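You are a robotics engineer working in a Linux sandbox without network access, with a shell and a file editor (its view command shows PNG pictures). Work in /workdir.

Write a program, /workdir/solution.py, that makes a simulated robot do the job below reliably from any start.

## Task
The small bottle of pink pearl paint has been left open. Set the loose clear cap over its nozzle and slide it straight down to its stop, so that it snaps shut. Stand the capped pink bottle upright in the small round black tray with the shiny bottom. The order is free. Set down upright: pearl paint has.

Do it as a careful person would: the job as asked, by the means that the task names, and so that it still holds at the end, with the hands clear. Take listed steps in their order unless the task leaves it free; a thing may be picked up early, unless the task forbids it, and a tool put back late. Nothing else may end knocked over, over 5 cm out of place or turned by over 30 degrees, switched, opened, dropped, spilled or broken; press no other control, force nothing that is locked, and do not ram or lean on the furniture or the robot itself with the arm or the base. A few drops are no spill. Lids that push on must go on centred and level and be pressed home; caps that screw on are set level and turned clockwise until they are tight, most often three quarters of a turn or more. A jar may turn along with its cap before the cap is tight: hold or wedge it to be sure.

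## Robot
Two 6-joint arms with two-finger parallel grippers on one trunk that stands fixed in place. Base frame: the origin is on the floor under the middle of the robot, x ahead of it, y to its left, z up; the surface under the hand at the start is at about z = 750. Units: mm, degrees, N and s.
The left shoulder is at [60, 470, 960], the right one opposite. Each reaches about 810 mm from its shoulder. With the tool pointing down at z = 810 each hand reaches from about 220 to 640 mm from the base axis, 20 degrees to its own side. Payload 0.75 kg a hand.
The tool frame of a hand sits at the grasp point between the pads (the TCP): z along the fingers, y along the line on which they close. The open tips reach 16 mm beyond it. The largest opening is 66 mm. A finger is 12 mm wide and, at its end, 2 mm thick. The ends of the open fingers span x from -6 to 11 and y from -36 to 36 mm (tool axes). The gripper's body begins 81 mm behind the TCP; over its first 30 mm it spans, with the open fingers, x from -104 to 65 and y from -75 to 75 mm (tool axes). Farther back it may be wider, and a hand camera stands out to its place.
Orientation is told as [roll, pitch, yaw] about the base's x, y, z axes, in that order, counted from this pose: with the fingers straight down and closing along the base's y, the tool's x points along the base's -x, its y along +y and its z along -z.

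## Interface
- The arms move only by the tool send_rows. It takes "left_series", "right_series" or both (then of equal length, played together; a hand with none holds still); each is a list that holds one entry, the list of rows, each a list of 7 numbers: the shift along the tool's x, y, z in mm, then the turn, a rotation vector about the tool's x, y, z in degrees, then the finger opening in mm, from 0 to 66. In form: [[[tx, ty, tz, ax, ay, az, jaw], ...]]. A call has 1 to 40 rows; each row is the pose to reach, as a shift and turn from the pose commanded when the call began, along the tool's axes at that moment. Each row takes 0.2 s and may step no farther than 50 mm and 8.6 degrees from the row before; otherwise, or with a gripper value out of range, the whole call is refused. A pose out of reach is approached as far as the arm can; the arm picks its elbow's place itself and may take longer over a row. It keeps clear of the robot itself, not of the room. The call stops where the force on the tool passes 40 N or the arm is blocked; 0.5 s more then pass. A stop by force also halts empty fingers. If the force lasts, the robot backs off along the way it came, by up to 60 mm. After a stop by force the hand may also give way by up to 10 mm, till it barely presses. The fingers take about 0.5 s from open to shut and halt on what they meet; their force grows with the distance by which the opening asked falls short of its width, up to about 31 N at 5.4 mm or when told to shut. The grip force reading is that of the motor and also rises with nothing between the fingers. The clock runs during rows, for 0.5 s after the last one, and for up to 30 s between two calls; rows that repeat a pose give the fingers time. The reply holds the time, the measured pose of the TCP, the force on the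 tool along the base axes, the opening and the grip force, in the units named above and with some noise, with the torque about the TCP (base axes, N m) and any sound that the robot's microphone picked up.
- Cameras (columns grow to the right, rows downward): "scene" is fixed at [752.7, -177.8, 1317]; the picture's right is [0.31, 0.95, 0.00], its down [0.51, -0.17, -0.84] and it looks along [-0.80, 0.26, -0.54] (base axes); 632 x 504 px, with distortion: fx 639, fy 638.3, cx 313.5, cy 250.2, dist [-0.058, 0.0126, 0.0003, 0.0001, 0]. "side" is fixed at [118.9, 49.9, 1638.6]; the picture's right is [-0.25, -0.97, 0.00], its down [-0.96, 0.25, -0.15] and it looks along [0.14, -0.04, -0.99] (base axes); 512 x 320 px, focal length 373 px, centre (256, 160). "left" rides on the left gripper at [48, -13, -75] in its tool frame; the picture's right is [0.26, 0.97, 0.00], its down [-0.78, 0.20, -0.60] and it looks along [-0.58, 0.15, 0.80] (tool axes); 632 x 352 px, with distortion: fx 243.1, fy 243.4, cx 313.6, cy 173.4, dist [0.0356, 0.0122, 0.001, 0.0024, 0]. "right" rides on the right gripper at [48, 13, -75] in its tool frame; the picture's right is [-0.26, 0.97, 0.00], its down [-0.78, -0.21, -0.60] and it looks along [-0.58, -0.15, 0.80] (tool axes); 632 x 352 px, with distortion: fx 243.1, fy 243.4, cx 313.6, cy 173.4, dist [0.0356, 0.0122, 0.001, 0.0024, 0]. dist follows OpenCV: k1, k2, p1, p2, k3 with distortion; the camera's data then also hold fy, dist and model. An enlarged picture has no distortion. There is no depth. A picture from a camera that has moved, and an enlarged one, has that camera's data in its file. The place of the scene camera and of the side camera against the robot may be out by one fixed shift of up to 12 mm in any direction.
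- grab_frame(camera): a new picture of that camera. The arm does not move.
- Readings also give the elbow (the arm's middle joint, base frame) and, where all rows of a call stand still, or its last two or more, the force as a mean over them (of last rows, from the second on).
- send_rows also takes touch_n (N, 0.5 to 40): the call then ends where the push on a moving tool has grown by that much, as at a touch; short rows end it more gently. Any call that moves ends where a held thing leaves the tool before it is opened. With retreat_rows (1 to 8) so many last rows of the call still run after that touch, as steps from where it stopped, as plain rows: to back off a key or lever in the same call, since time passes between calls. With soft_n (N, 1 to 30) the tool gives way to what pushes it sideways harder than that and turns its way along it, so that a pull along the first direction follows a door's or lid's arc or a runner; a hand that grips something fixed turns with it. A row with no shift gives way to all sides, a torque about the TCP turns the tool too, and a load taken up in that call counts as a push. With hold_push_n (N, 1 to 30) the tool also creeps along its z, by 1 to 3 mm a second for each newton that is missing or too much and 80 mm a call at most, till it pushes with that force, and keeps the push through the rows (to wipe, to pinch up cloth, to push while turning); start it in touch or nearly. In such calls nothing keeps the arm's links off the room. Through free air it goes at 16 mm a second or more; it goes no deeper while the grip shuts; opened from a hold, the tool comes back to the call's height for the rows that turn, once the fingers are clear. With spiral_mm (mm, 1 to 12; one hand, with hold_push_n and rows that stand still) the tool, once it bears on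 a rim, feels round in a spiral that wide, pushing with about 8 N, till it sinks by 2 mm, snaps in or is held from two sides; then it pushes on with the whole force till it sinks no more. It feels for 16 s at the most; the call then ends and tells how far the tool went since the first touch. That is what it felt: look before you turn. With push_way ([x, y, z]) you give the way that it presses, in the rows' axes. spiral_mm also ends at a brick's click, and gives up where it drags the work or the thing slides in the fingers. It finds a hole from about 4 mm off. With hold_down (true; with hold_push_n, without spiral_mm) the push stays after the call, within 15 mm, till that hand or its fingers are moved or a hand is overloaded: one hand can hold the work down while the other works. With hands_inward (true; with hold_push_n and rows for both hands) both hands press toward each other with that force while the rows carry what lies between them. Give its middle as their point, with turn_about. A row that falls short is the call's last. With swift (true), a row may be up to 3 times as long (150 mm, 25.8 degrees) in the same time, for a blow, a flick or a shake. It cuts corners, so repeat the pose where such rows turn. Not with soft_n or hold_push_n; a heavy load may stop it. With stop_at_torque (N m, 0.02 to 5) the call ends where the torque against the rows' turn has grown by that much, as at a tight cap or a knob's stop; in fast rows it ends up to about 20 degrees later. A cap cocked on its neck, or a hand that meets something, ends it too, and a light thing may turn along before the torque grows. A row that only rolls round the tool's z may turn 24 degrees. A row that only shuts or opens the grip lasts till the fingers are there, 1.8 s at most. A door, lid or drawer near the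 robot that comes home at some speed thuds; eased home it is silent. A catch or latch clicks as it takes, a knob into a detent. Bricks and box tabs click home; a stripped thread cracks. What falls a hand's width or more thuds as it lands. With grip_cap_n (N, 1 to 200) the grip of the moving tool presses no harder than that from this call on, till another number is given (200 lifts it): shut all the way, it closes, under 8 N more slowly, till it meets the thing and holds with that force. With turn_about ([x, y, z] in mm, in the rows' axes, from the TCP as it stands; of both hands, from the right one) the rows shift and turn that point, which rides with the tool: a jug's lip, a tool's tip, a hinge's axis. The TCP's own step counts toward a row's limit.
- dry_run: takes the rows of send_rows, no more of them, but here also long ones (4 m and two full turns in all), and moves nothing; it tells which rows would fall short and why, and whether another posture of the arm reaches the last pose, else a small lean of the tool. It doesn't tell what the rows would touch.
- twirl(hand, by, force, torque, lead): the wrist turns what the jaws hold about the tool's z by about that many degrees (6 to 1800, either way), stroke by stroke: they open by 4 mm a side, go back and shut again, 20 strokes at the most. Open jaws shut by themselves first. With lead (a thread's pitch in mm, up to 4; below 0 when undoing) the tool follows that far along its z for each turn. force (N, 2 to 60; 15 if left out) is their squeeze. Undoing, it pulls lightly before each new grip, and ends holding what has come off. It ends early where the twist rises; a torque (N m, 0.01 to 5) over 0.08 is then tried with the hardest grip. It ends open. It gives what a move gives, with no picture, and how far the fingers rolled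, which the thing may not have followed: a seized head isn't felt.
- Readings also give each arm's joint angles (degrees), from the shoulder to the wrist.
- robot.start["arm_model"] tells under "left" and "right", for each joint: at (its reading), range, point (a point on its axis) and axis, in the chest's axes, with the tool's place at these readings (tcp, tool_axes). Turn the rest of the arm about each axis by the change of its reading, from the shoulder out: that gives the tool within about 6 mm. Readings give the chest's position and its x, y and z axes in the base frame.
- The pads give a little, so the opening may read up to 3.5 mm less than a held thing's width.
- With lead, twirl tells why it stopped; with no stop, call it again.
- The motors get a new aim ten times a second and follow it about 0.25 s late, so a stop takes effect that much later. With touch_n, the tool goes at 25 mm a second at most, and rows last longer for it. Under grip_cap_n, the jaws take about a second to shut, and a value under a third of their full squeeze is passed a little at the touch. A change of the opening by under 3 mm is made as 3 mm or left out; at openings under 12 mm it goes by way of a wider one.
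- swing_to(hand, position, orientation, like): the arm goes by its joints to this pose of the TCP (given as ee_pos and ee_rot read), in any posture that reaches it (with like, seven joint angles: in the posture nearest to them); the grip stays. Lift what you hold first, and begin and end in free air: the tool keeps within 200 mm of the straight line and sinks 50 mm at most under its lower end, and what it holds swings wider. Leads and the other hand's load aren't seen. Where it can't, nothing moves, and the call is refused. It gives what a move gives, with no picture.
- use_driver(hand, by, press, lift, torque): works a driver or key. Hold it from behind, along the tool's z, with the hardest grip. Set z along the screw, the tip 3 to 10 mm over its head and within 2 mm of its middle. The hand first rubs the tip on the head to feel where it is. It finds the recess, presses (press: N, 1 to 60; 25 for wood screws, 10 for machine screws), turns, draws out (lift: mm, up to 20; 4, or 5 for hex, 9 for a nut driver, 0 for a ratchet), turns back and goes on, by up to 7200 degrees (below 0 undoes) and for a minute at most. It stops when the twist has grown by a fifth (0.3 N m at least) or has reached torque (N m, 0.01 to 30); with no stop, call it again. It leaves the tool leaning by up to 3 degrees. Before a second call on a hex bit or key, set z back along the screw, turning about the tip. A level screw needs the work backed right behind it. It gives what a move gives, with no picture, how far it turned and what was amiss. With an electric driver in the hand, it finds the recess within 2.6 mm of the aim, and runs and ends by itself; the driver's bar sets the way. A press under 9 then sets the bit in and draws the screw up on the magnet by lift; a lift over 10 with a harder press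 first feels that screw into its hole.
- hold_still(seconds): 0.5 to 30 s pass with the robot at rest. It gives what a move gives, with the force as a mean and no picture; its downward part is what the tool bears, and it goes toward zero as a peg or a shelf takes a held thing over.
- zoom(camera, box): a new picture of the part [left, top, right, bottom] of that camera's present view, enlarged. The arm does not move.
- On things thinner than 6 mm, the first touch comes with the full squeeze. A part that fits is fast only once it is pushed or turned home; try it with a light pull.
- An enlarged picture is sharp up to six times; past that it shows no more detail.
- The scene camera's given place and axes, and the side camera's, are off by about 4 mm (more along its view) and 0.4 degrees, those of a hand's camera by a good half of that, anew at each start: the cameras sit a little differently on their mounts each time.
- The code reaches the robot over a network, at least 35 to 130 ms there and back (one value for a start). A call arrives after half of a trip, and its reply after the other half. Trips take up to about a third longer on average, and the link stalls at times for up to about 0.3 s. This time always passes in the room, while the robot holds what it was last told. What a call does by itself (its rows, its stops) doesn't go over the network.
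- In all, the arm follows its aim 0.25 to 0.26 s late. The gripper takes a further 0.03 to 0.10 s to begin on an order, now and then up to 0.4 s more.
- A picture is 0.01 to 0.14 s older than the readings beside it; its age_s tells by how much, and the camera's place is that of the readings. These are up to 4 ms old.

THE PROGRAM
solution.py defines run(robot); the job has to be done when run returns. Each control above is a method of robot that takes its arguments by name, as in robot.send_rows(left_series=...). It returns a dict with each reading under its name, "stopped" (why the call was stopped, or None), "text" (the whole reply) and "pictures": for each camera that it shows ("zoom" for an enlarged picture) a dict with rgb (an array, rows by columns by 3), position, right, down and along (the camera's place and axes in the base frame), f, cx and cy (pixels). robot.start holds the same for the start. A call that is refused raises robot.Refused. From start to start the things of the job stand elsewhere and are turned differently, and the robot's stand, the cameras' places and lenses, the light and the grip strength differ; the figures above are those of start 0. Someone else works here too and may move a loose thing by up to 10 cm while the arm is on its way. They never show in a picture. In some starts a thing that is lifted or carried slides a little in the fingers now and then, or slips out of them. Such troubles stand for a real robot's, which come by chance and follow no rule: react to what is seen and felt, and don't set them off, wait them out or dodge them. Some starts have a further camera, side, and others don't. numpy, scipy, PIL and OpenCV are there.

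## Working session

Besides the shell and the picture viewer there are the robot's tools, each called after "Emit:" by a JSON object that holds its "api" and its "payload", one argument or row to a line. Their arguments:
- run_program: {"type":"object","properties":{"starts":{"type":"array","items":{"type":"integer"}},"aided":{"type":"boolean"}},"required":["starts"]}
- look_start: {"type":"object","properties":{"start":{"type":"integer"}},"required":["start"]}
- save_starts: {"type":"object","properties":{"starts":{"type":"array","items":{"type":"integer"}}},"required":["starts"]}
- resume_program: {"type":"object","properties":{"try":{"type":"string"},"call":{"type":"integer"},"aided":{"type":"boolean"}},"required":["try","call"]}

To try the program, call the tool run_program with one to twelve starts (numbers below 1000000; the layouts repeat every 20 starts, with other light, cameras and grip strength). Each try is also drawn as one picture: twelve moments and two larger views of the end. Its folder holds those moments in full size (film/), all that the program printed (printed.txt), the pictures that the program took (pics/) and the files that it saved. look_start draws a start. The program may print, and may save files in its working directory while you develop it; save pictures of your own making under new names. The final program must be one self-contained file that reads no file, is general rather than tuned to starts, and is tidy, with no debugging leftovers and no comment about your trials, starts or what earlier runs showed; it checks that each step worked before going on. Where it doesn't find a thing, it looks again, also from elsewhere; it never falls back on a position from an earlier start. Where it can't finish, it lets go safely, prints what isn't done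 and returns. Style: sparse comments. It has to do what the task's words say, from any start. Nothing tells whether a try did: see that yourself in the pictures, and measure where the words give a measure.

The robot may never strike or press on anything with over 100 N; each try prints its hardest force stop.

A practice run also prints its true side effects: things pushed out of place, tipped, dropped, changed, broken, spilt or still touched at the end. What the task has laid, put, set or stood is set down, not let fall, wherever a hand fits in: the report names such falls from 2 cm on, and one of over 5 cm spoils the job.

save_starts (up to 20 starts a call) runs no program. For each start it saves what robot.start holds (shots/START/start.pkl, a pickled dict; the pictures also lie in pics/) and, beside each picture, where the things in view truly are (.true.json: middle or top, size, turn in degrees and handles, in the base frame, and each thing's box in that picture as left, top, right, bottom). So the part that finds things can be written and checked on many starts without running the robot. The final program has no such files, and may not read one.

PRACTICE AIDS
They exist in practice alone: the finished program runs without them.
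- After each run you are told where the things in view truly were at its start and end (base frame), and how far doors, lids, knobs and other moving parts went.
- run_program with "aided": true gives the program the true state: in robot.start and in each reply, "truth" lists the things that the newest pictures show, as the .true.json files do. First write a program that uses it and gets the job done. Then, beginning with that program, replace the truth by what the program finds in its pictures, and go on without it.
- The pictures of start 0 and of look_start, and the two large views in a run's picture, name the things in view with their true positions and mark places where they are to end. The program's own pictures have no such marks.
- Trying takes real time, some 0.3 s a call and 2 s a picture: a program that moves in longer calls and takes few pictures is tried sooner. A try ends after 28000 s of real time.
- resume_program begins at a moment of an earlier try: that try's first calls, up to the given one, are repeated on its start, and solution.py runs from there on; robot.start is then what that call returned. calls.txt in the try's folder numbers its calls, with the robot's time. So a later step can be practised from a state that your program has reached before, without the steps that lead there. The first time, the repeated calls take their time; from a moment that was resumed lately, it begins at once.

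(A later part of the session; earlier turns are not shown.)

Emit:
{"api": "run_program", "payload": {
  "starts": [200,201,202,203,204,205,206,207,208,209]
}}

```text
start 200: the program ran to its end; ended at 147 s after 111 calls; force stops 0; side effects: none; picture: runs/035_start200/film.png
truly, at the start (base frame, mm): pearl paint bottle middle [239.0, -11.0, 791.0], turned -10.0 degrees; paint tray top [258.0, 97.0, 752.0], turned -97.0 degrees; pearl paint cap middle [360.0, 300.0, 826.0], turned -90.0 degrees; paint tray middle [258.0, 97.0, 756.0], turned -97.0 degrees; pearl paint cap middle [320.0, -70.0, 760.0], turned -90.0 degrees; chiffon rosette middle [416.0, -170.0, 755.0]; pearl paint bottle middle [360.0, 300.0, 791.0], turned -90.0 degrees; chiffon rosette middle [408.0, -231.0, 755.0]; left trim rosette middle [561.0, 149.0, 760.0]; middle trim rosette middle [571.0, 113.0, 761.0]; right trim rosette middle [583.0, 75.0, 762.0]; sunflower card middle [558.0, 1.0, 751.0], turned -92.0 degrees; sealed kraft envelope middle [559.0, -11.0, 750.0], turned -92.0 degrees; paper pad middle [464.0, 346.0, 752.0], turned -110.0 degrees; glitter glue cap middle [625.0, -205.0, 826.0], turned -102.0 degrees; front flap middle [622.0, 134.0, 760.0], turned to -0.0 degrees (shut 0.0, open 175.0)
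truly, at the end (base frame, mm): pearl paint bottle middle [259.0, 96.0, 793.0], turned 1.0 degrees; paint tray top [258.0, 97.0, 752.0], turned -97.0 degrees; pearl paint cap middle [360.0, 300.0, 826.0], turned -90.0 degrees; pearl paint bottle middle [360.0, 300.0, 791.0], turned -90.0 degrees; paper pad middle [464.0, 346.0, 752.0], turned -110.0 degrees; chiffon ribbon middle [412.0, -498.0, 750.0], its own corners [[384.0, -386.0, 750.0], [384.0, -608.0, 751.0], [434.0, -611.0, 750.0], [434.0, -388.0, 750.0]], 100% lying open; chiffon rosette middle [408.0, -231.0, 755.0]; card kit pack middle [512.0, 371.0, 756.0], turned -110.0 degrees; punch lever middle [518.0, 525.0, 806.0], turned to -0.0 degrees (shut 0.0, open 20.0); old card front middle [505.0, -315.0, 750.0], turned -94.0 degrees; pearl paint cap middle [259.0, 96.0, 827.0], turned 21.0 degrees; chiffon rosette middle [416.0, -170.0, 755.0]; circle punch middle [485.0, 505.0, 775.0], turned -90.0 degrees; crumpled paper scrap middle [469.0, -600.0, 761.0]; cream rosette middle [586.0, 373.0, 767.0]; card blank middle [570.0, -435.0, 750.0], turned -87.0 degrees
truly, parts that move: front flap turns from 0 (shut) to 175 (open) degrees: -0 at the start, -0 to -0 on the way, -0 at the end; punch lever turns from 0 (shut) to 20 (open) degrees: -0 at the start, -0 to -0 on the way, -0 at the end
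The pink bottle stands capped in the tray.

start 201: the program ran to its end; ended at 174 s after 136 calls; force stops 0; side effects: none; picture: runs/035_start201/film.png
truly, at the start (base frame, mm): pearl paint bottle middle [315.0, 58.0, 791.0], turned -3.0 degrees; paint tray top [411.0, 186.0, 752.0], turned -91.0 degrees; pearl paint cap middle [460.0, 300.0, 826.0], turned -90.0 degrees; pearl paint bottle middle [460.0, 300.0, 791.0], turned -90.0 degrees; pearl paint cap middle [420.0, -70.0, 760.0], turned -90.0 degrees; paint tray middle [411.0, 186.0, 756.0], turned -91.0 degrees; paper pad middle [564.0, 346.0, 752.0], turned -110.0 degrees; chiffon rosette middle [516.0, -170.0, 755.0]; chiffon rosette middle [508.0, -231.0, 755.0]; card kit pack middle [612.0, 371.0, 756.0], turned -110.0 degrees; punch lever middle [618.0, 525.0, 806.0], turned to -0.0 degrees (shut 0.0, open 20.0); punch ram middle [615.0, 525.0, 786.0], slid to -0.0 (shut 0.0, open 16.0); cream rosette middle [686.0, 373.0, 767.0]; circle punch middle [585.0, 505.0, 775.0], turned -90.0 degrees; blush rosette middle [722.0, 340.0, 786.0]; powder jar lid middle [728.0, 330.0, 776.0], turned -90.0 degrees
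truly, at the end (base frame, mm): pearl paint bottle middle [412.0, 185.0, 793.0], turned 17.0 degrees; paint tray top [411.0, 186.0, 752.0], turned -90.0 degrees; pearl paint cap middle [460.0, 300.0, 826.0], turned -90.0 degrees; pearl paint bottle middle [460.0, 300.0, 791.0], turned -90.0 degrees; pearl paint cap middle [412.0, 185.0, 827.0], turned -51.0 degrees; paint tray middle [411.0, 186.0, 756.0], turned -90.0 degrees; chiffon ribbon middle [512.0, -498.0, 750.0], its own corners [[484.0, -386.0, 750.0], [484.0, -608.0, 751.0], [534.0, -611.0, 750.0], [534.0, -388.0, 750.0]], 100% lying open; chiffon rosette middle [508.0, -231.0, 755.0]; paper pad middle [564.0, 346.0, 752.0], turned -110.0 degrees; chiffon rosette middle [516.0, -170.0, 755.0]; card kit pack middle [612.0, 371.0, 756.0], turned -110.0 degrees; punch lever middle [618.0, 525.0, 806.0], turned to -0.0 degrees (shut 0.0, open 20.0); old card front middle [605.0, -315.0, 750.0], turned -94.0 degrees; punch ram middle [615.0, 525.0, 786.0], slid to -0.0 (shut 0.0, open 16.0); circle punch middle [585.0, 505.0, 775.0], turned -90.0 degrees; crumpled paper scrap middle [569.0, -600.0, 761.0]
truly, parts that move: punch lever turns from 0 (shut) to 20 (open) degrees: -0 at the start, -0 to -0 on the way, -0 at the end; punch ram slides from 0 (shut) to 16 (open) mm: -0 at the start, -0 to -0 on the way, -0 at the end; front flap turns from 0 (shut) to 175 (open) degrees: -0 at the start, -0 to -0 on the way, -0 at the end
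The pink bottle stands capped in the tray.

start 202: the program ran to its end; ended at 153 s after 127 calls; force stops 0; side effects: none; picture: runs/035_start202/film.png
truly, at the start (base frame, mm): pearl paint bottle middle [305.0, -38.0, 791.0], turned -54.0 degrees; paint tray top [286.0, 198.0, 752.0], turned 91.0 degrees; pearl paint cap middle [360.0, 250.0, 826.0], turned -90.0 degrees; chiffon rosette middle [416.0, -220.0, 755.0]; pearl paint cap middle [320.0, -120.0, 760.0], turned -90.0 degrees; pearl paint bottle middle [360.0, 250.0, 791.0], turned -90.0 degrees; chiffon rosette middle [408.0, -281.0, 755.0]; paint tray middle [286.0, 198.0, 756.0], turned 91.0 degrees; paper pad middle [464.0, 296.0, 752.0], turned -110.0 degrees; glitter glue cap middle [625.0, -255.0, 826.0], turned -102.0 degrees; sealed kraft envelope middle [559.0, -61.0, 750.0], turned -92.0 degrees; card kit pack middle [512.0, 321.0, 756.0], turned -110.0 degrees; coloured pencil middle [578.0, -271.0, 753.0], turned -168.0 degrees; left trim rosette middle [561.0, 99.0, 760.0]; sunflower card middle [558.0, -49.0, 751.0], turned -92.0 degrees; old card front middle [505.0, -365.0, 750.0], turned -94.0 degrees
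truly, at the end (base frame, mm): pearl paint bottle middle [287.0, 197.0, 793.0], turned 48.0 degrees; paint tray top [286.0, 198.0, 752.0], turned 91.0 degrees; pearl paint cap middle [360.0, 250.0, 826.0], turned -90.0 degrees; pearl paint cap middle [287.0, 197.0, 827.0], turned -21.0 degrees; pearl paint bottle middle [360.0, 250.0, 791.0], turned -90.0 degrees; chiffon rosette middle [408.0, -281.0, 755.0]; punch lever middle [518.0, 475.0, 806.0], turned to -0.0 degrees (shut 0.0, open 20.0); paper pad middle [464.0, 296.0, 752.0], turned -110.0 degrees; paint tray middle [286.0, 198.0, 756.0], turned 91.0 degrees; chiffon rosette middle [416.0, -220.0, 755.0]; punch ram middle [515.0, 475.0, 786.0], slid to -0.0 (shut 0.0, open 16.0); chiffon ribbon middle [412.0, -548.0, 750.0], its own corners [[384.0, -436.0, 750.0], [384.0, -658.0, 751.0], [434.0, -661.0, 750.0], [434.0, -438.0, 750.0]], 100% lying open; old card front middle [505.0, -365.0, 750.0], turned -94.0 degrees; card kit pack middle [512.0, 321.0, 756.0], turned -110.0 degrees; circle punch middle [485.0, 455.0, 775.0], turned -90.0 degrees; card strip middle [455.0, 565.0, 750.0], turned -86.0 degrees
truly, parts that move: punch lever turns from 0 (shut) to 20 (open) degrees: -0 at the start, -0 to -0 on the way, -0 at the end; punch ram slides from 0 (shut) to 16 (open) mm: -0 at the start, -0 to -0 on the way, -0 at the end; front flap turns from 0 (shut) to 175 (open) degrees: -0 at the start, -0 to -0 on the way, -0 at the end
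The pink bottle stands capped in the tray.

start 203: the program ran to its end; ended at 137 s after 106 calls; force stops 0; side effects: none; picture: runs/035_start203/film.png
truly, at the start (base frame, mm): pearl paint bottle middle [385.0, -145.0, 791.0], turned -87.0 degrees; paint tray top [415.0, -29.0, 752.0], turned 179.0 degrees; paint tray middle [415.0, -29.0, 756.0], turned 179.0 degrees; pearl paint cap middle [460.0, 250.0, 826.0], turned -90.0 degrees; chiffon rosette middle [508.0, -281.0, 755.0]; pearl paint cap middle [420.0, -120.0, 760.0], turned -90.0 degrees; chiffon rosette middle [516.0, -220.0, 755.0]; pearl paint bottle middle [460.0, 250.0, 791.0], turned -90.0 degrees; old card front middle [605.0, -365.0, 750.0], turned -94.0 degrees; chiffon ribbon middle [512.0, -548.0, 750.0], its own corners [[484.0, -436.0, 750.0], [484.0, -658.0, 751.0], [534.0, -661.0, 750.0], [534.0, -438.0, 750.0]], 100% lying open; glitter glue cap middle [725.0, -255.0, 826.0], turned -102.0 degrees; coloured pencil middle [678.0, -271.0, 753.0], turned -168.0 degrees; left trim rosette middle [661.0, 99.0, 760.0]; middle trim rosette middle [671.0, 63.0, 761.0]; sunflower card middle [658.0, -49.0, 751.0], turned -92.0 degrees; right trim rosette middle [683.0, 25.0, 762.0]
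truly, at the end (base frame, mm): pearl paint bottle middle [416.0, -28.0, 793.0], turned -84.0 degrees; paint tray top [415.0, -29.0, 752.0], turned 179.0 degrees; pearl paint cap middle [460.0, 250.0, 826.0], turned -90.0 degrees; pearl paint bottle middle [460.0, 250.0, 791.0], turned -90.0 degrees; chiffon rosette middle [508.0, -281.0, 755.0]; chiffon rosette middle [516.0, -220.0, 755.0]; chiffon ribbon middle [512.0, -548.0, 750.0], its own corners [[484.0, -436.0, 750.0], [484.0, -658.0, 751.0], [534.0, -661.0, 750.0], [534.0, -438.0, 750.0]], 100% lying open; paper pad middle [564.0, 296.0, 752.0], turned -110.0 degrees; punch lever middle [618.0, 475.0, 806.0], turned to -0.0 degrees (shut 0.0, open 20.0); punch ram middle [615.0, 475.0, 786.0], slid to -0.0 (shut 0.0, open 16.0); old card front middle [605.0, -365.0, 750.0], turned -94.0 degrees; circle punch middle [585.0, 455.0, 775.0], turned -90.0 degrees; card kit pack middle [612.0, 321.0, 756.0], turned -110.0 degrees; card strip middle [555.0, 565.0, 750.0], turned -86.0 degrees; pearl paint cap middle [416.0, -28.0, 827.0], turned 110.0 degrees; paint tray middle [415.0, -29.0, 756.0], turned 179.0 degrees
truly, parts that move: punch lever turns from 0 (shut) to 20 (open) degrees: -0 at the start, -0 to -0 on the way, -0 at the end; punch ram slides from 0 (shut) to 16 (open) mm: -0 at the start, -0 to -0 on the way, -0 at the end; front flap turns from 0 (shut) to 175 (open) degrees: -0 at the start, -0 to -0 on the way, -0 at the end
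The pink bottle stands capped in the tray.

start 204: the program ran to its end; ended at 150 s after 116 calls; force stops 0; side effects: none; picture: runs/035_start204/film.png
truly, at the start (base frame, mm): pearl paint bottle middle [237.0, 45.0, 791.0], turned 125.0 degrees; paint tray top [263.0, 162.0, 752.0], turned 19.0 degrees; pearl paint cap middle [360.0, 250.0, 826.0], turned -90.0 degrees; pearl paint bottle middle [360.0, 250.0, 791.0], turned -90.0 degrees; paint tray middle [263.0, 162.0, 756.0], turned 19.0 degrees; pearl paint cap middle [320.0, -120.0, 760.0], turned -90.0 degrees; paper pad middle [464.0, 296.0, 752.0], turned -110.0 degrees; card kit pack middle [512.0, 321.0, 756.0], turned -110.0 degrees; chiffon rosette middle [416.0, -220.0, 755.0]; cream rosette middle [586.0, 323.0, 767.0]; punch lever middle [518.0, 475.0, 806.0], turned to -0.0 degrees (shut 0.0, open 20.0); blush rosette middle [622.0, 290.0, 786.0]; left trim rosette middle [561.0, 99.0, 760.0]; powder jar lid middle [628.0, 280.0, 776.0], turned -90.0 degrees; chipboard tag middle [610.0, 226.0, 756.0], turned -90.0 degrees; chiffon rosette middle [408.0, -281.0, 755.0]
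truly, at the end (base frame, mm): pearl paint bottle middle [264.0, 158.0, 793.0], turned 135.0 degrees; paint tray top [263.0, 162.0, 752.0], turned 19.0 degrees; pearl paint cap middle [360.0, 250.0, 826.0], turned -90.0 degrees; pearl paint bottle middle [360.0, 250.0, 791.0], turned -90.0 degrees; chiffon rosette middle [408.0, -281.0, 755.0]; pearl paint cap middle [264.0, 158.0, 827.0], turned -62.0 degrees; punch lever middle [518.0, 475.0, 806.0], turned to -0.0 degrees (shut 0.0, open 20.0); paper pad middle [464.0, 296.0, 752.0], turned -110.0 degrees; chiffon ribbon middle [412.0, -548.0, 750.0], its own corners [[384.0, -436.0, 750.0], [384.0, -658.0, 751.0], [434.0, -661.0, 750.0], [434.0, -438.0, 750.0]], 100% lying open; old card front middle [505.0, -365.0, 750.0], turned -94.0 degrees; card kit pack middle [512.0, 321.0, 756.0], turned -110.0 degrees; circle punch middle [485.0, 455.0, 775.0], turned -90.0 degrees; paint tray middle [263.0, 162.0, 756.0], turned 19.0 degrees; card strip middle [455.0, 565.0, 750.0], turned -86.0 degrees; cream rosette middle [586.0, 323.0, 767.0]; card blank middle [570.0, -485.0, 750.0], turned -87.0 degrees
truly, parts that move: punch lever turns from 0 (shut) to 20 (open) degrees: -0 at the start, -0 to -0 on the way, -0 at the end; punch ram slides from 0 (shut) to 16 (open) mm: -0 at the start, -0 to -0 on the way, -0 at the end
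The pink bottle stands capped in the tray.

start 205: the program ran to its end; ended at 162 s after 123 calls; force stops 0; side effects: none; picture: runs/035_start205/film.png
truly, at the start (base frame, mm): pearl paint bottle middle [322.0, -58.0, 791.0], turned -75.0 degrees; paint tray top [319.0, 186.0, 752.0], turned -58.0 degrees; pearl paint cap middle [410.0, 250.0, 826.0], turned -90.0 degrees; pearl paint cap middle [370.0, -120.0, 760.0], turned -90.0 degrees; chiffon rosette middle [466.0, -220.0, 755.0]; paint tray middle [319.0, 186.0, 756.0], turned -58.0 degrees; pearl paint bottle middle [410.0, 250.0, 791.0], turned -90.0 degrees; chiffon rosette middle [458.0, -281.0, 755.0]; old card front middle [555.0, -365.0, 750.0], turned -94.0 degrees; glitter glue cap middle [675.0, -255.0, 826.0], turned -102.0 degrees; paper pad middle [514.0, 296.0, 752.0], turned -110.0 degrees; coloured pencil middle [628.0, -271.0, 753.0], turned -168.0 degrees; left trim rosette middle [611.0, 99.0, 760.0]; sealed kraft envelope middle [609.0, -61.0, 750.0], turned -92.0 degrees; sunflower card middle [608.0, -49.0, 751.0], turned -92.0 degrees; glitter glue bottle middle [675.0, -255.0, 791.0], turned -102.0 degrees
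truly, at the end (base frame, mm): pearl paint bottle middle [320.0, 184.0, 793.0], turned 0.0 degrees; paint tray top [319.0, 186.0, 752.0], turned -58.0 degrees; pearl paint cap middle [410.0, 250.0, 826.0], turned -90.0 degrees; pearl paint cap middle [320.0, 184.0, 827.0], turned -66.0 degrees; pearl paint bottle middle [410.0, 250.0, 791.0], turned -90.0 degrees; chiffon rosette middle [458.0, -281.0, 755.0]; paint tray middle [319.0, 186.0, 756.0], turned -58.0 degrees; paper pad middle [514.0, 296.0, 752.0], turned -110.0 degrees; chiffon rosette middle [466.0, -220.0, 755.0]; punch lever middle [568.0, 475.0, 806.0], turned to -0.0 degrees (shut 0.0, open 20.0); chiffon ribbon middle [462.0, -548.0, 750.0], its own corners [[434.0, -436.0, 750.0], [434.0, -658.0, 751.0], [484.0, -661.0, 750.0], [484.0, -438.0, 750.0]], 100% lying open; old card front middle [555.0, -365.0, 750.0], turned -94.0 degrees; circle punch middle [535.0, 455.0, 775.0], turned -90.0 degrees; card kit pack middle [562.0, 321.0, 756.0], turned -110.0 degrees; card strip middle [505.0, 565.0, 750.0], turned -86.0 degrees; cream rosette middle [636.0, 323.0, 767.0]
truly, parts that move: punch lever turns from 0 (shut) to 20 (open) degrees: -0 at the start, -0 to -0 on the way, -0 at the end; front flap turns from 0 (shut) to 175 (open) degrees: -0 at the start, -0 to -0 on the way, -0 at the end
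The pink bottle stands capped in the tray.

start 206: the program ran to its end; ended at 133 s after 111 calls; force stops 0; side effects: none; picture: runs/035_start206/film.png
truly, at the start (base frame, mm): pearl paint bottle middle [379.0, -130.0, 791.0], turned 170.0 degrees; paint tray top [385.0, 12.0, 752.0], turned -94.0 degrees; pearl paint cap middle [410.0, 200.0, 826.0], turned -90.0 degrees; pearl paint cap middle [370.0, -170.0, 760.0], turned -90.0 degrees; paint tray middle [385.0, 12.0, 756.0], turned -94.0 degrees; pearl paint bottle middle [410.0, 200.0, 791.0], turned -90.0 degrees; chiffon rosette middle [466.0, -270.0, 755.0]; chiffon rosette middle [458.0, -331.0, 755.0]; glitter glue cap middle [675.0, -305.0, 826.0], turned -102.0 degrees; paper pad middle [514.0, 246.0, 752.0], turned -110.0 degrees; old card front middle [555.0, -415.0, 750.0], turned -94.0 degrees; sealed kraft envelope middle [609.0, -111.0, 750.0], turned -92.0 degrees; sunflower card middle [608.0, -99.0, 751.0], turned -92.0 degrees; coloured pencil middle [628.0, -321.0, 753.0], turned -168.0 degrees; left trim rosette middle [611.0, 49.0, 760.0]; glitter glue bottle middle [675.0, -305.0, 791.0], turned -102.0 degrees
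truly, at the end (base frame, mm): pearl paint bottle middle [386.0, 14.0, 793.0], turned 175.0 degrees; paint tray top [385.0, 12.0, 752.0], turned -94.0 degrees; pearl paint cap middle [410.0, 200.0, 826.0], turned -90.0 degrees; chiffon rosette middle [458.0, -331.0, 755.0]; pearl paint bottle middle [410.0, 200.0, 791.0], turned -90.0 degrees; chiffon rosette middle [466.0, -270.0, 755.0]; punch lever middle [568.0, 425.0, 806.0], turned to -0.0 degrees (shut 0.0, open 20.0); paper pad middle [514.0, 246.0, 752.0], turned -110.0 degrees; circle punch middle [535.0, 405.0, 775.0], turned -90.0 degrees; old card front middle [555.0, -415.0, 750.0], turned -94.0 degrees; chiffon ribbon middle [462.0, -598.0, 750.0], its own corners [[434.0, -486.0, 750.0], [434.0, -708.0, 751.0], [484.0, -711.0, 750.0], [484.0, -488.0, 750.0]], 100% lying open; card kit pack middle [562.0, 271.0, 756.0], turned -110.0 degrees; coloured pencil middle [628.0, -321.0, 753.0], turned -168.0 degrees; pearl paint cap middle [386.0, 14.0, 827.0], turned -125.0 degrees; glitter glue cap middle [675.0, -305.0, 826.0], turned -102.0 degrees; cream rosette middle [636.0, 273.0, 767.0]
truly, parts that move: punch lever turns from 0 (shut) to 20 (open) degrees: -0 at the start, -0 to -0 on the way, -0 at the end; punch ram slides from 0 (shut) to 16 (open) mm: -0 at the start, -0 to -0 on the way, -0 at the end; front flap turns from 0 (shut) to 175 (open) degrees: -0 at the start, -0 to -0 on the way, -0 at the end
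The pink bottle stands capped in the tray.

start 207: the program ran to its end; ended at 148 s after 118 calls; force stops 0; side effects: none; picture: runs/035_start207/film.png
truly, at the start (base frame, mm): pearl paint bottle middle [332.0, -155.0, 791.0], turned -144.0 degrees; paint tray top [402.0, 21.0, 752.0], turned -24.0 degrees; pearl paint cap middle [410.0, 200.0, 826.0], turned -90.0 degrees; paint tray middle [402.0, 21.0, 756.0], turned -24.0 degrees; pearl paint cap middle [370.0, -170.0, 760.0], turned -90.0 degrees; chiffon rosette middle [466.0, -270.0, 755.0]; pearl paint bottle middle [410.0, 200.0, 791.0], turned -90.0 degrees; chiffon rosette middle [458.0, -331.0, 755.0]; glitter glue cap middle [675.0, -305.0, 826.0], turned -102.0 degrees; old card front middle [555.0, -415.0, 750.0], turned -94.0 degrees; coloured pencil middle [628.0, -321.0, 753.0], turned -168.0 degrees; paper pad middle [514.0, 246.0, 752.0], turned -110.0 degrees; glitter glue bottle middle [675.0, -305.0, 791.0], turned -102.0 degrees; sealed kraft envelope middle [609.0, -111.0, 750.0], turned -92.0 degrees
truly, at the end (base frame, mm): pearl paint bottle middle [403.0, 23.0, 793.0], turned -137.0 degrees; paint tray top [402.0, 21.0, 752.0], turned -24.0 degrees; pearl paint cap middle [410.0, 200.0, 826.0], turned -90.0 degrees; chiffon rosette middle [458.0, -331.0, 755.0]; pearl paint bottle middle [410.0, 200.0, 791.0], turned -90.0 degrees; chiffon rosette middle [466.0, -270.0, 755.0]; punch lever middle [568.0, 425.0, 806.0], turned to -0.0 degrees (shut 0.0, open 20.0); punch ram middle [565.0, 425.0, 786.0], slid to -0.0 (shut 0.0, open 16.0); card strip middle [505.0, 515.0, 750.0], turned -86.0 degrees; paper pad middle [514.0, 246.0, 752.0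], turned -110.0 degrees; old card front middle [555.0, -415.0, 750.0], turned -94.0 degrees; circle punch middle [535.0, 405.0, 775.0], turned -90.0 degrees; chiffon ribbon middle [462.0, -598.0, 750.0], its own corners [[434.0, -486.0, 750.0], [434.0, -708.0, 751.0], [484.0, -711.0, 750.0], [484.0, -488.0, 750.0]], 100% lying open; card kit pack middle [562.0, 271.0, 756.0], turned -110.0 degrees; pearl paint cap middle [403.0, 23.0, 827.0], turned 174.0 degrees; coloured pencil middle [628.0, -321.0, 753.0], turned -168.0 degrees
truly, parts that move: punch lever turns from 0 (shut) to 20 (open) degrees: -0 at the start, -0 to -0 on the way, -0 at the end; punch ram slides from 0 (shut) to 16 (open) mm: -0 at the start, -0 to -0 on the way, -0 at the end; front flap turns from 0 (shut) to 175 (open) degrees: -0 at the start, -0 to -0 on the way, -0 at the end
The pink bottle stands capped in the tray.

start 208: the program ran to its end; ended at 164 s after 126 calls; force stops 0; side effects: none; picture: runs/035_start208/film.png
truly, at the start (base frame, mm): pearl paint bottle middle [274.0, -131.0, 791.0], turned 14.0 degrees; paint tray top [322.0, 66.0, 752.0], turned 20.0 degrees; paint tray middle [322.0, 66.0, 756.0], turned 20.0 degrees; chiffon rosette middle [408.0, -281.0, 755.0]; pearl paint cap middle [320.0, -120.0, 760.0], turned -90.0 degrees; chiffon rosette middle [417.0, -220.0, 755.0]; pearl paint cap middle [360.0, 250.0, 826.0], turned -90.0 degrees; old card front middle [505.0, -365.0, 750.0], turned -94.0 degrees; pearl paint bottle middle [360.0, 250.0, 791.0], turned -90.0 degrees; glitter glue cap middle [625.0, -255.0, 826.0], turned -102.0 degrees; coloured pencil middle [578.0, -271.0, 753.0], turned -168.0 degrees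; glitter glue bottle middle [625.0, -255.0, 791.0], turned -102.0 degrees; chiffon ribbon middle [412.0, -548.0, 750.0], its own corners [[384.0, -436.0, 750.0], [384.0, -658.0, 751.0], [434.0, -660.0, 750.0], [434.0, -438.0, 750.0]], 100% lying open; left trim rosette middle [561.0, 99.0, 760.0]; middle trim rosette middle [571.0, 63.0, 761.0]; sunflower card middle [558.0, -49.0, 751.0], turned -92.0 degrees
truly, at the end (base frame, mm): pearl paint bottle middle [323.0, 69.0, 793.0], turned 57.0 degrees; paint tray top [322.0, 66.0, 752.0], turned 20.0 degrees; pearl paint cap middle [360.0, 250.0, 826.0], turned -90.0 degrees; pearl paint bottle middle [360.0, 250.0, 791.0], turned -90.0 degrees; chiffon rosette middle [408.0, -281.0, 755.0]; paper pad middle [464.0, 296.0, 752.0], turned -109.0 degrees; punch lever middle [518.0, 475.0, 806.0], turned to -0.0 degrees (shut 0.0, open 20.0); chiffon rosette middle [417.0, -220.0, 755.0]; chiffon ribbon middle [412.0, -548.0, 750.0], its own corners [[384.0, -436.0, 750.0], [384.0, -658.0, 751.0], [434.0, -660.0, 750.0], [434.0, -438.0, 750.0]], 100% lying open; old card front middle [505.0, -365.0, 750.0], turned -94.0 degrees; card kit pack middle [512.0, 321.0, 756.0], turned -109.0 degrees; circle punch middle [485.0, 455.0, 775.0], turned -90.0 degrees; card strip middle [455.0, 565.0, 750.0], turned -86.0 degrees; pearl paint cap middle [323.0, 69.0, 827.0], turned 162.0 degrees; cream rosette middle [586.0, 323.0, 767.0]; card blank middle [570.0, -485.0, 750.0], turned -87.0 degrees
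truly, parts that move: punch lever turns from 0 (shut) to 20 (open) degrees: -0 at the start, -0 to -0 on the way, -0 at the end; front flap turns from 0 (shut) to 175 (open) degrees: -0 at the start, -0 to -0 on the way, -0 at the end
The pink bottle stands capped in the tray.

start 209: the program ran to its end; ended at 144 s after 114 calls; force stops 0; side effects: none; picture: runs/035_start209/film.png
truly, at the start (base frame, mm): pearl paint bottle middle [360.0, -37.0, 791.0], turned -49.0 degrees; paint tray top [389.0, 102.0, 752.0], turned -54.0 degrees; pearl paint cap middle [410.0, 200.0, 826.0], turned -90.0 degrees; pearl paint bottle middle [410.0, 200.0, 791.0], turned -90.0 degrees; paint tray middle [389.0, 102.0, 756.0], turned -54.0 degrees; pearl paint cap middle [370.0, -170.0, 760.0], turned -90.0 degrees; chiffon rosette middle [467.0, -270.0, 755.0]; paper pad middle [514.0, 246.0, 752.0], turned -109.0 degrees; chiffon rosette middle [458.0, -331.0, 755.0]
truly, at the end (base frame, mm): pearl paint bottle middle [390.0, 99.0, 793.0], turned -38.0 degrees; paint tray top [389.0, 102.0, 752.0], turned -54.0 degrees; pearl paint cap middle [410.0, 200.0, 826.0], turned -90.0 degrees; chiffon rosette middle [458.0, -331.0, 755.0]; pearl paint bottle middle [410.0, 200.0, 791.0], turned -90.0 degrees; chiffon rosette middle [467.0, -270.0, 755.0]; punch lever middle [568.0, 425.0, 806.0], turned to -0.0 degrees (shut 0.0, open 20.0); pearl paint cap middle [390.0, 99.0, 827.0], turned -53.0 degrees; card strip middle [505.0, 515.0, 750.0], turned -86.0 degrees; circle punch middle [535.0, 405.0, 775.0], turned -90.0 degrees; paper pad middle [514.0, 246.0, 752.0], turned -109.0 degrees; old card front middle [555.0, -415.0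, 750.0], turned -94.0 degrees; chiffon ribbon middle [462.0, -598.0, 750.0], its own corners [[434.0, -486.0, 750.0], [434.0, -708.0, 751.0], [484.0, -710.0, 750.0], [484.0, -488.0, 750.0]], 100% lying open; card kit pack middle [562.0, 271.0, 756.0], turned -109.0 degrees; paint tray middle [389.0, 102.0, 756.0], turned -54.0 degrees; coloured pencil middle [628.0, -321.0, 753.0], turned -168.0 degrees
truly, parts that move: punch lever turns from 0 (shut) to 20 (open) degrees: -0 at the start, -0 to -0 on the way, -0 at the end; punch ram slides from 0 (shut) to 16 (open) mm: -0 at the start, -0 to -0 on the way, -0 at the end; front flap turns from 0 (shut) to 175 (open) degrees: -0 at the start, -0 to -0 on the way, -0 at the end
The pink bottle stands capped in the tray.
```

```bash
cd /workdir && md5sum solution.py && wc -l solution.py && ls runs | tail -20 && sed -n 1,80p solution.py
```

```text
7467dc882d4667e73899ea22692ef043  solution.py
1303 solution.py
032_start139
032_start140
033_start138
033_start141
033_start142
033_start143
034_start139
034_start142
034_start144
034_start158
035_start200
035_start201
035_start202
035_start203
035_start204
035_start205
035_start206
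035_start207
035_start208
035_start209
"""Cap the pink pearl paint bottle and stand it in the black tray."""
import copy
from collections import namedtuple

import cv2
import numpy as np
from scipy.spatial.transform import Rotation

TABLE = 750.0
PLATE_EDGE, PLATE_TOP = 200.0, 790.0  # the plate that the arms stand on
UP = np.array([0.0, 0.0, 1.0])
DOWN = np.diag([-1.0, 1.0, -1.0])


def turn(vector):
    return cv2.Rodrigues(np.radians(np.asarray(vector, float)))[0]


def turn_vector(R):
    return Rotation.from_matrix(R).as_rotvec(degrees=True)


def unit(v):
    return v / (np.linalg.norm(v) + 1e-12)


def angle_between(a, b):
    return np.degrees(np.arctan2(np.linalg.norm(np.cross(a, b)), a @ b))


def turn_onto(a, b):
    return turn(unit(np.cross(a, b)) * angle_between(a, b))


def heading(yaw):
    return turn(yaw * UP)[:, 0]


def azimuth(v):
    return np.degrees(np.arctan2(v[1], v[0]))


def apart(a, b):
    return np.linalg.norm((a - b)[:2])


def at_height(p, z):
    return np.array([p[0], p[1], z])


def tool_axes(yaw, tilt=0.0):
    """Fingers down, leaning by tilt so that they point along yaw."""
    return turn(yaw * UP) @ turn([0, -tilt, 0]) @ DOWN


def tilt_of(up):
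    """The lean of the fingers against an upward direction that is given in the tool's axes."""
    return np.degrees(np.arctan2(-up[0], -up[2]))


# ---------------------------------------------------------------- shapes

# Pictures are read as pinkness, blueness and brightness of the logarithmic colours.
CHANNELS = np.float32([[0.5, -1, 0.5], [-0.5, 0, 0.5], [1 / 3, 1 / 3, 1 / 3]])
PINK, COOL, BRIGHT = range(3)
EDGE_WEIGHTS = np.float32([2.0, 2.0, 1.0])

# A shape is a set of convex parts; a sign tells whether a part has more of the colour than its surroundings.
Shape = namedtuple('Shape', 'name parts signs channel contrast grain middle')


class Sighting(namedtuple('Sighting', 'shape foot axes score share', defaults=(1.0, 1.0))):
    @property
    def axis(self):
        return self.axes[:, 2]

    @property
    def middle(self):
        return self.foot + self.axes @ self.shape.middle
```

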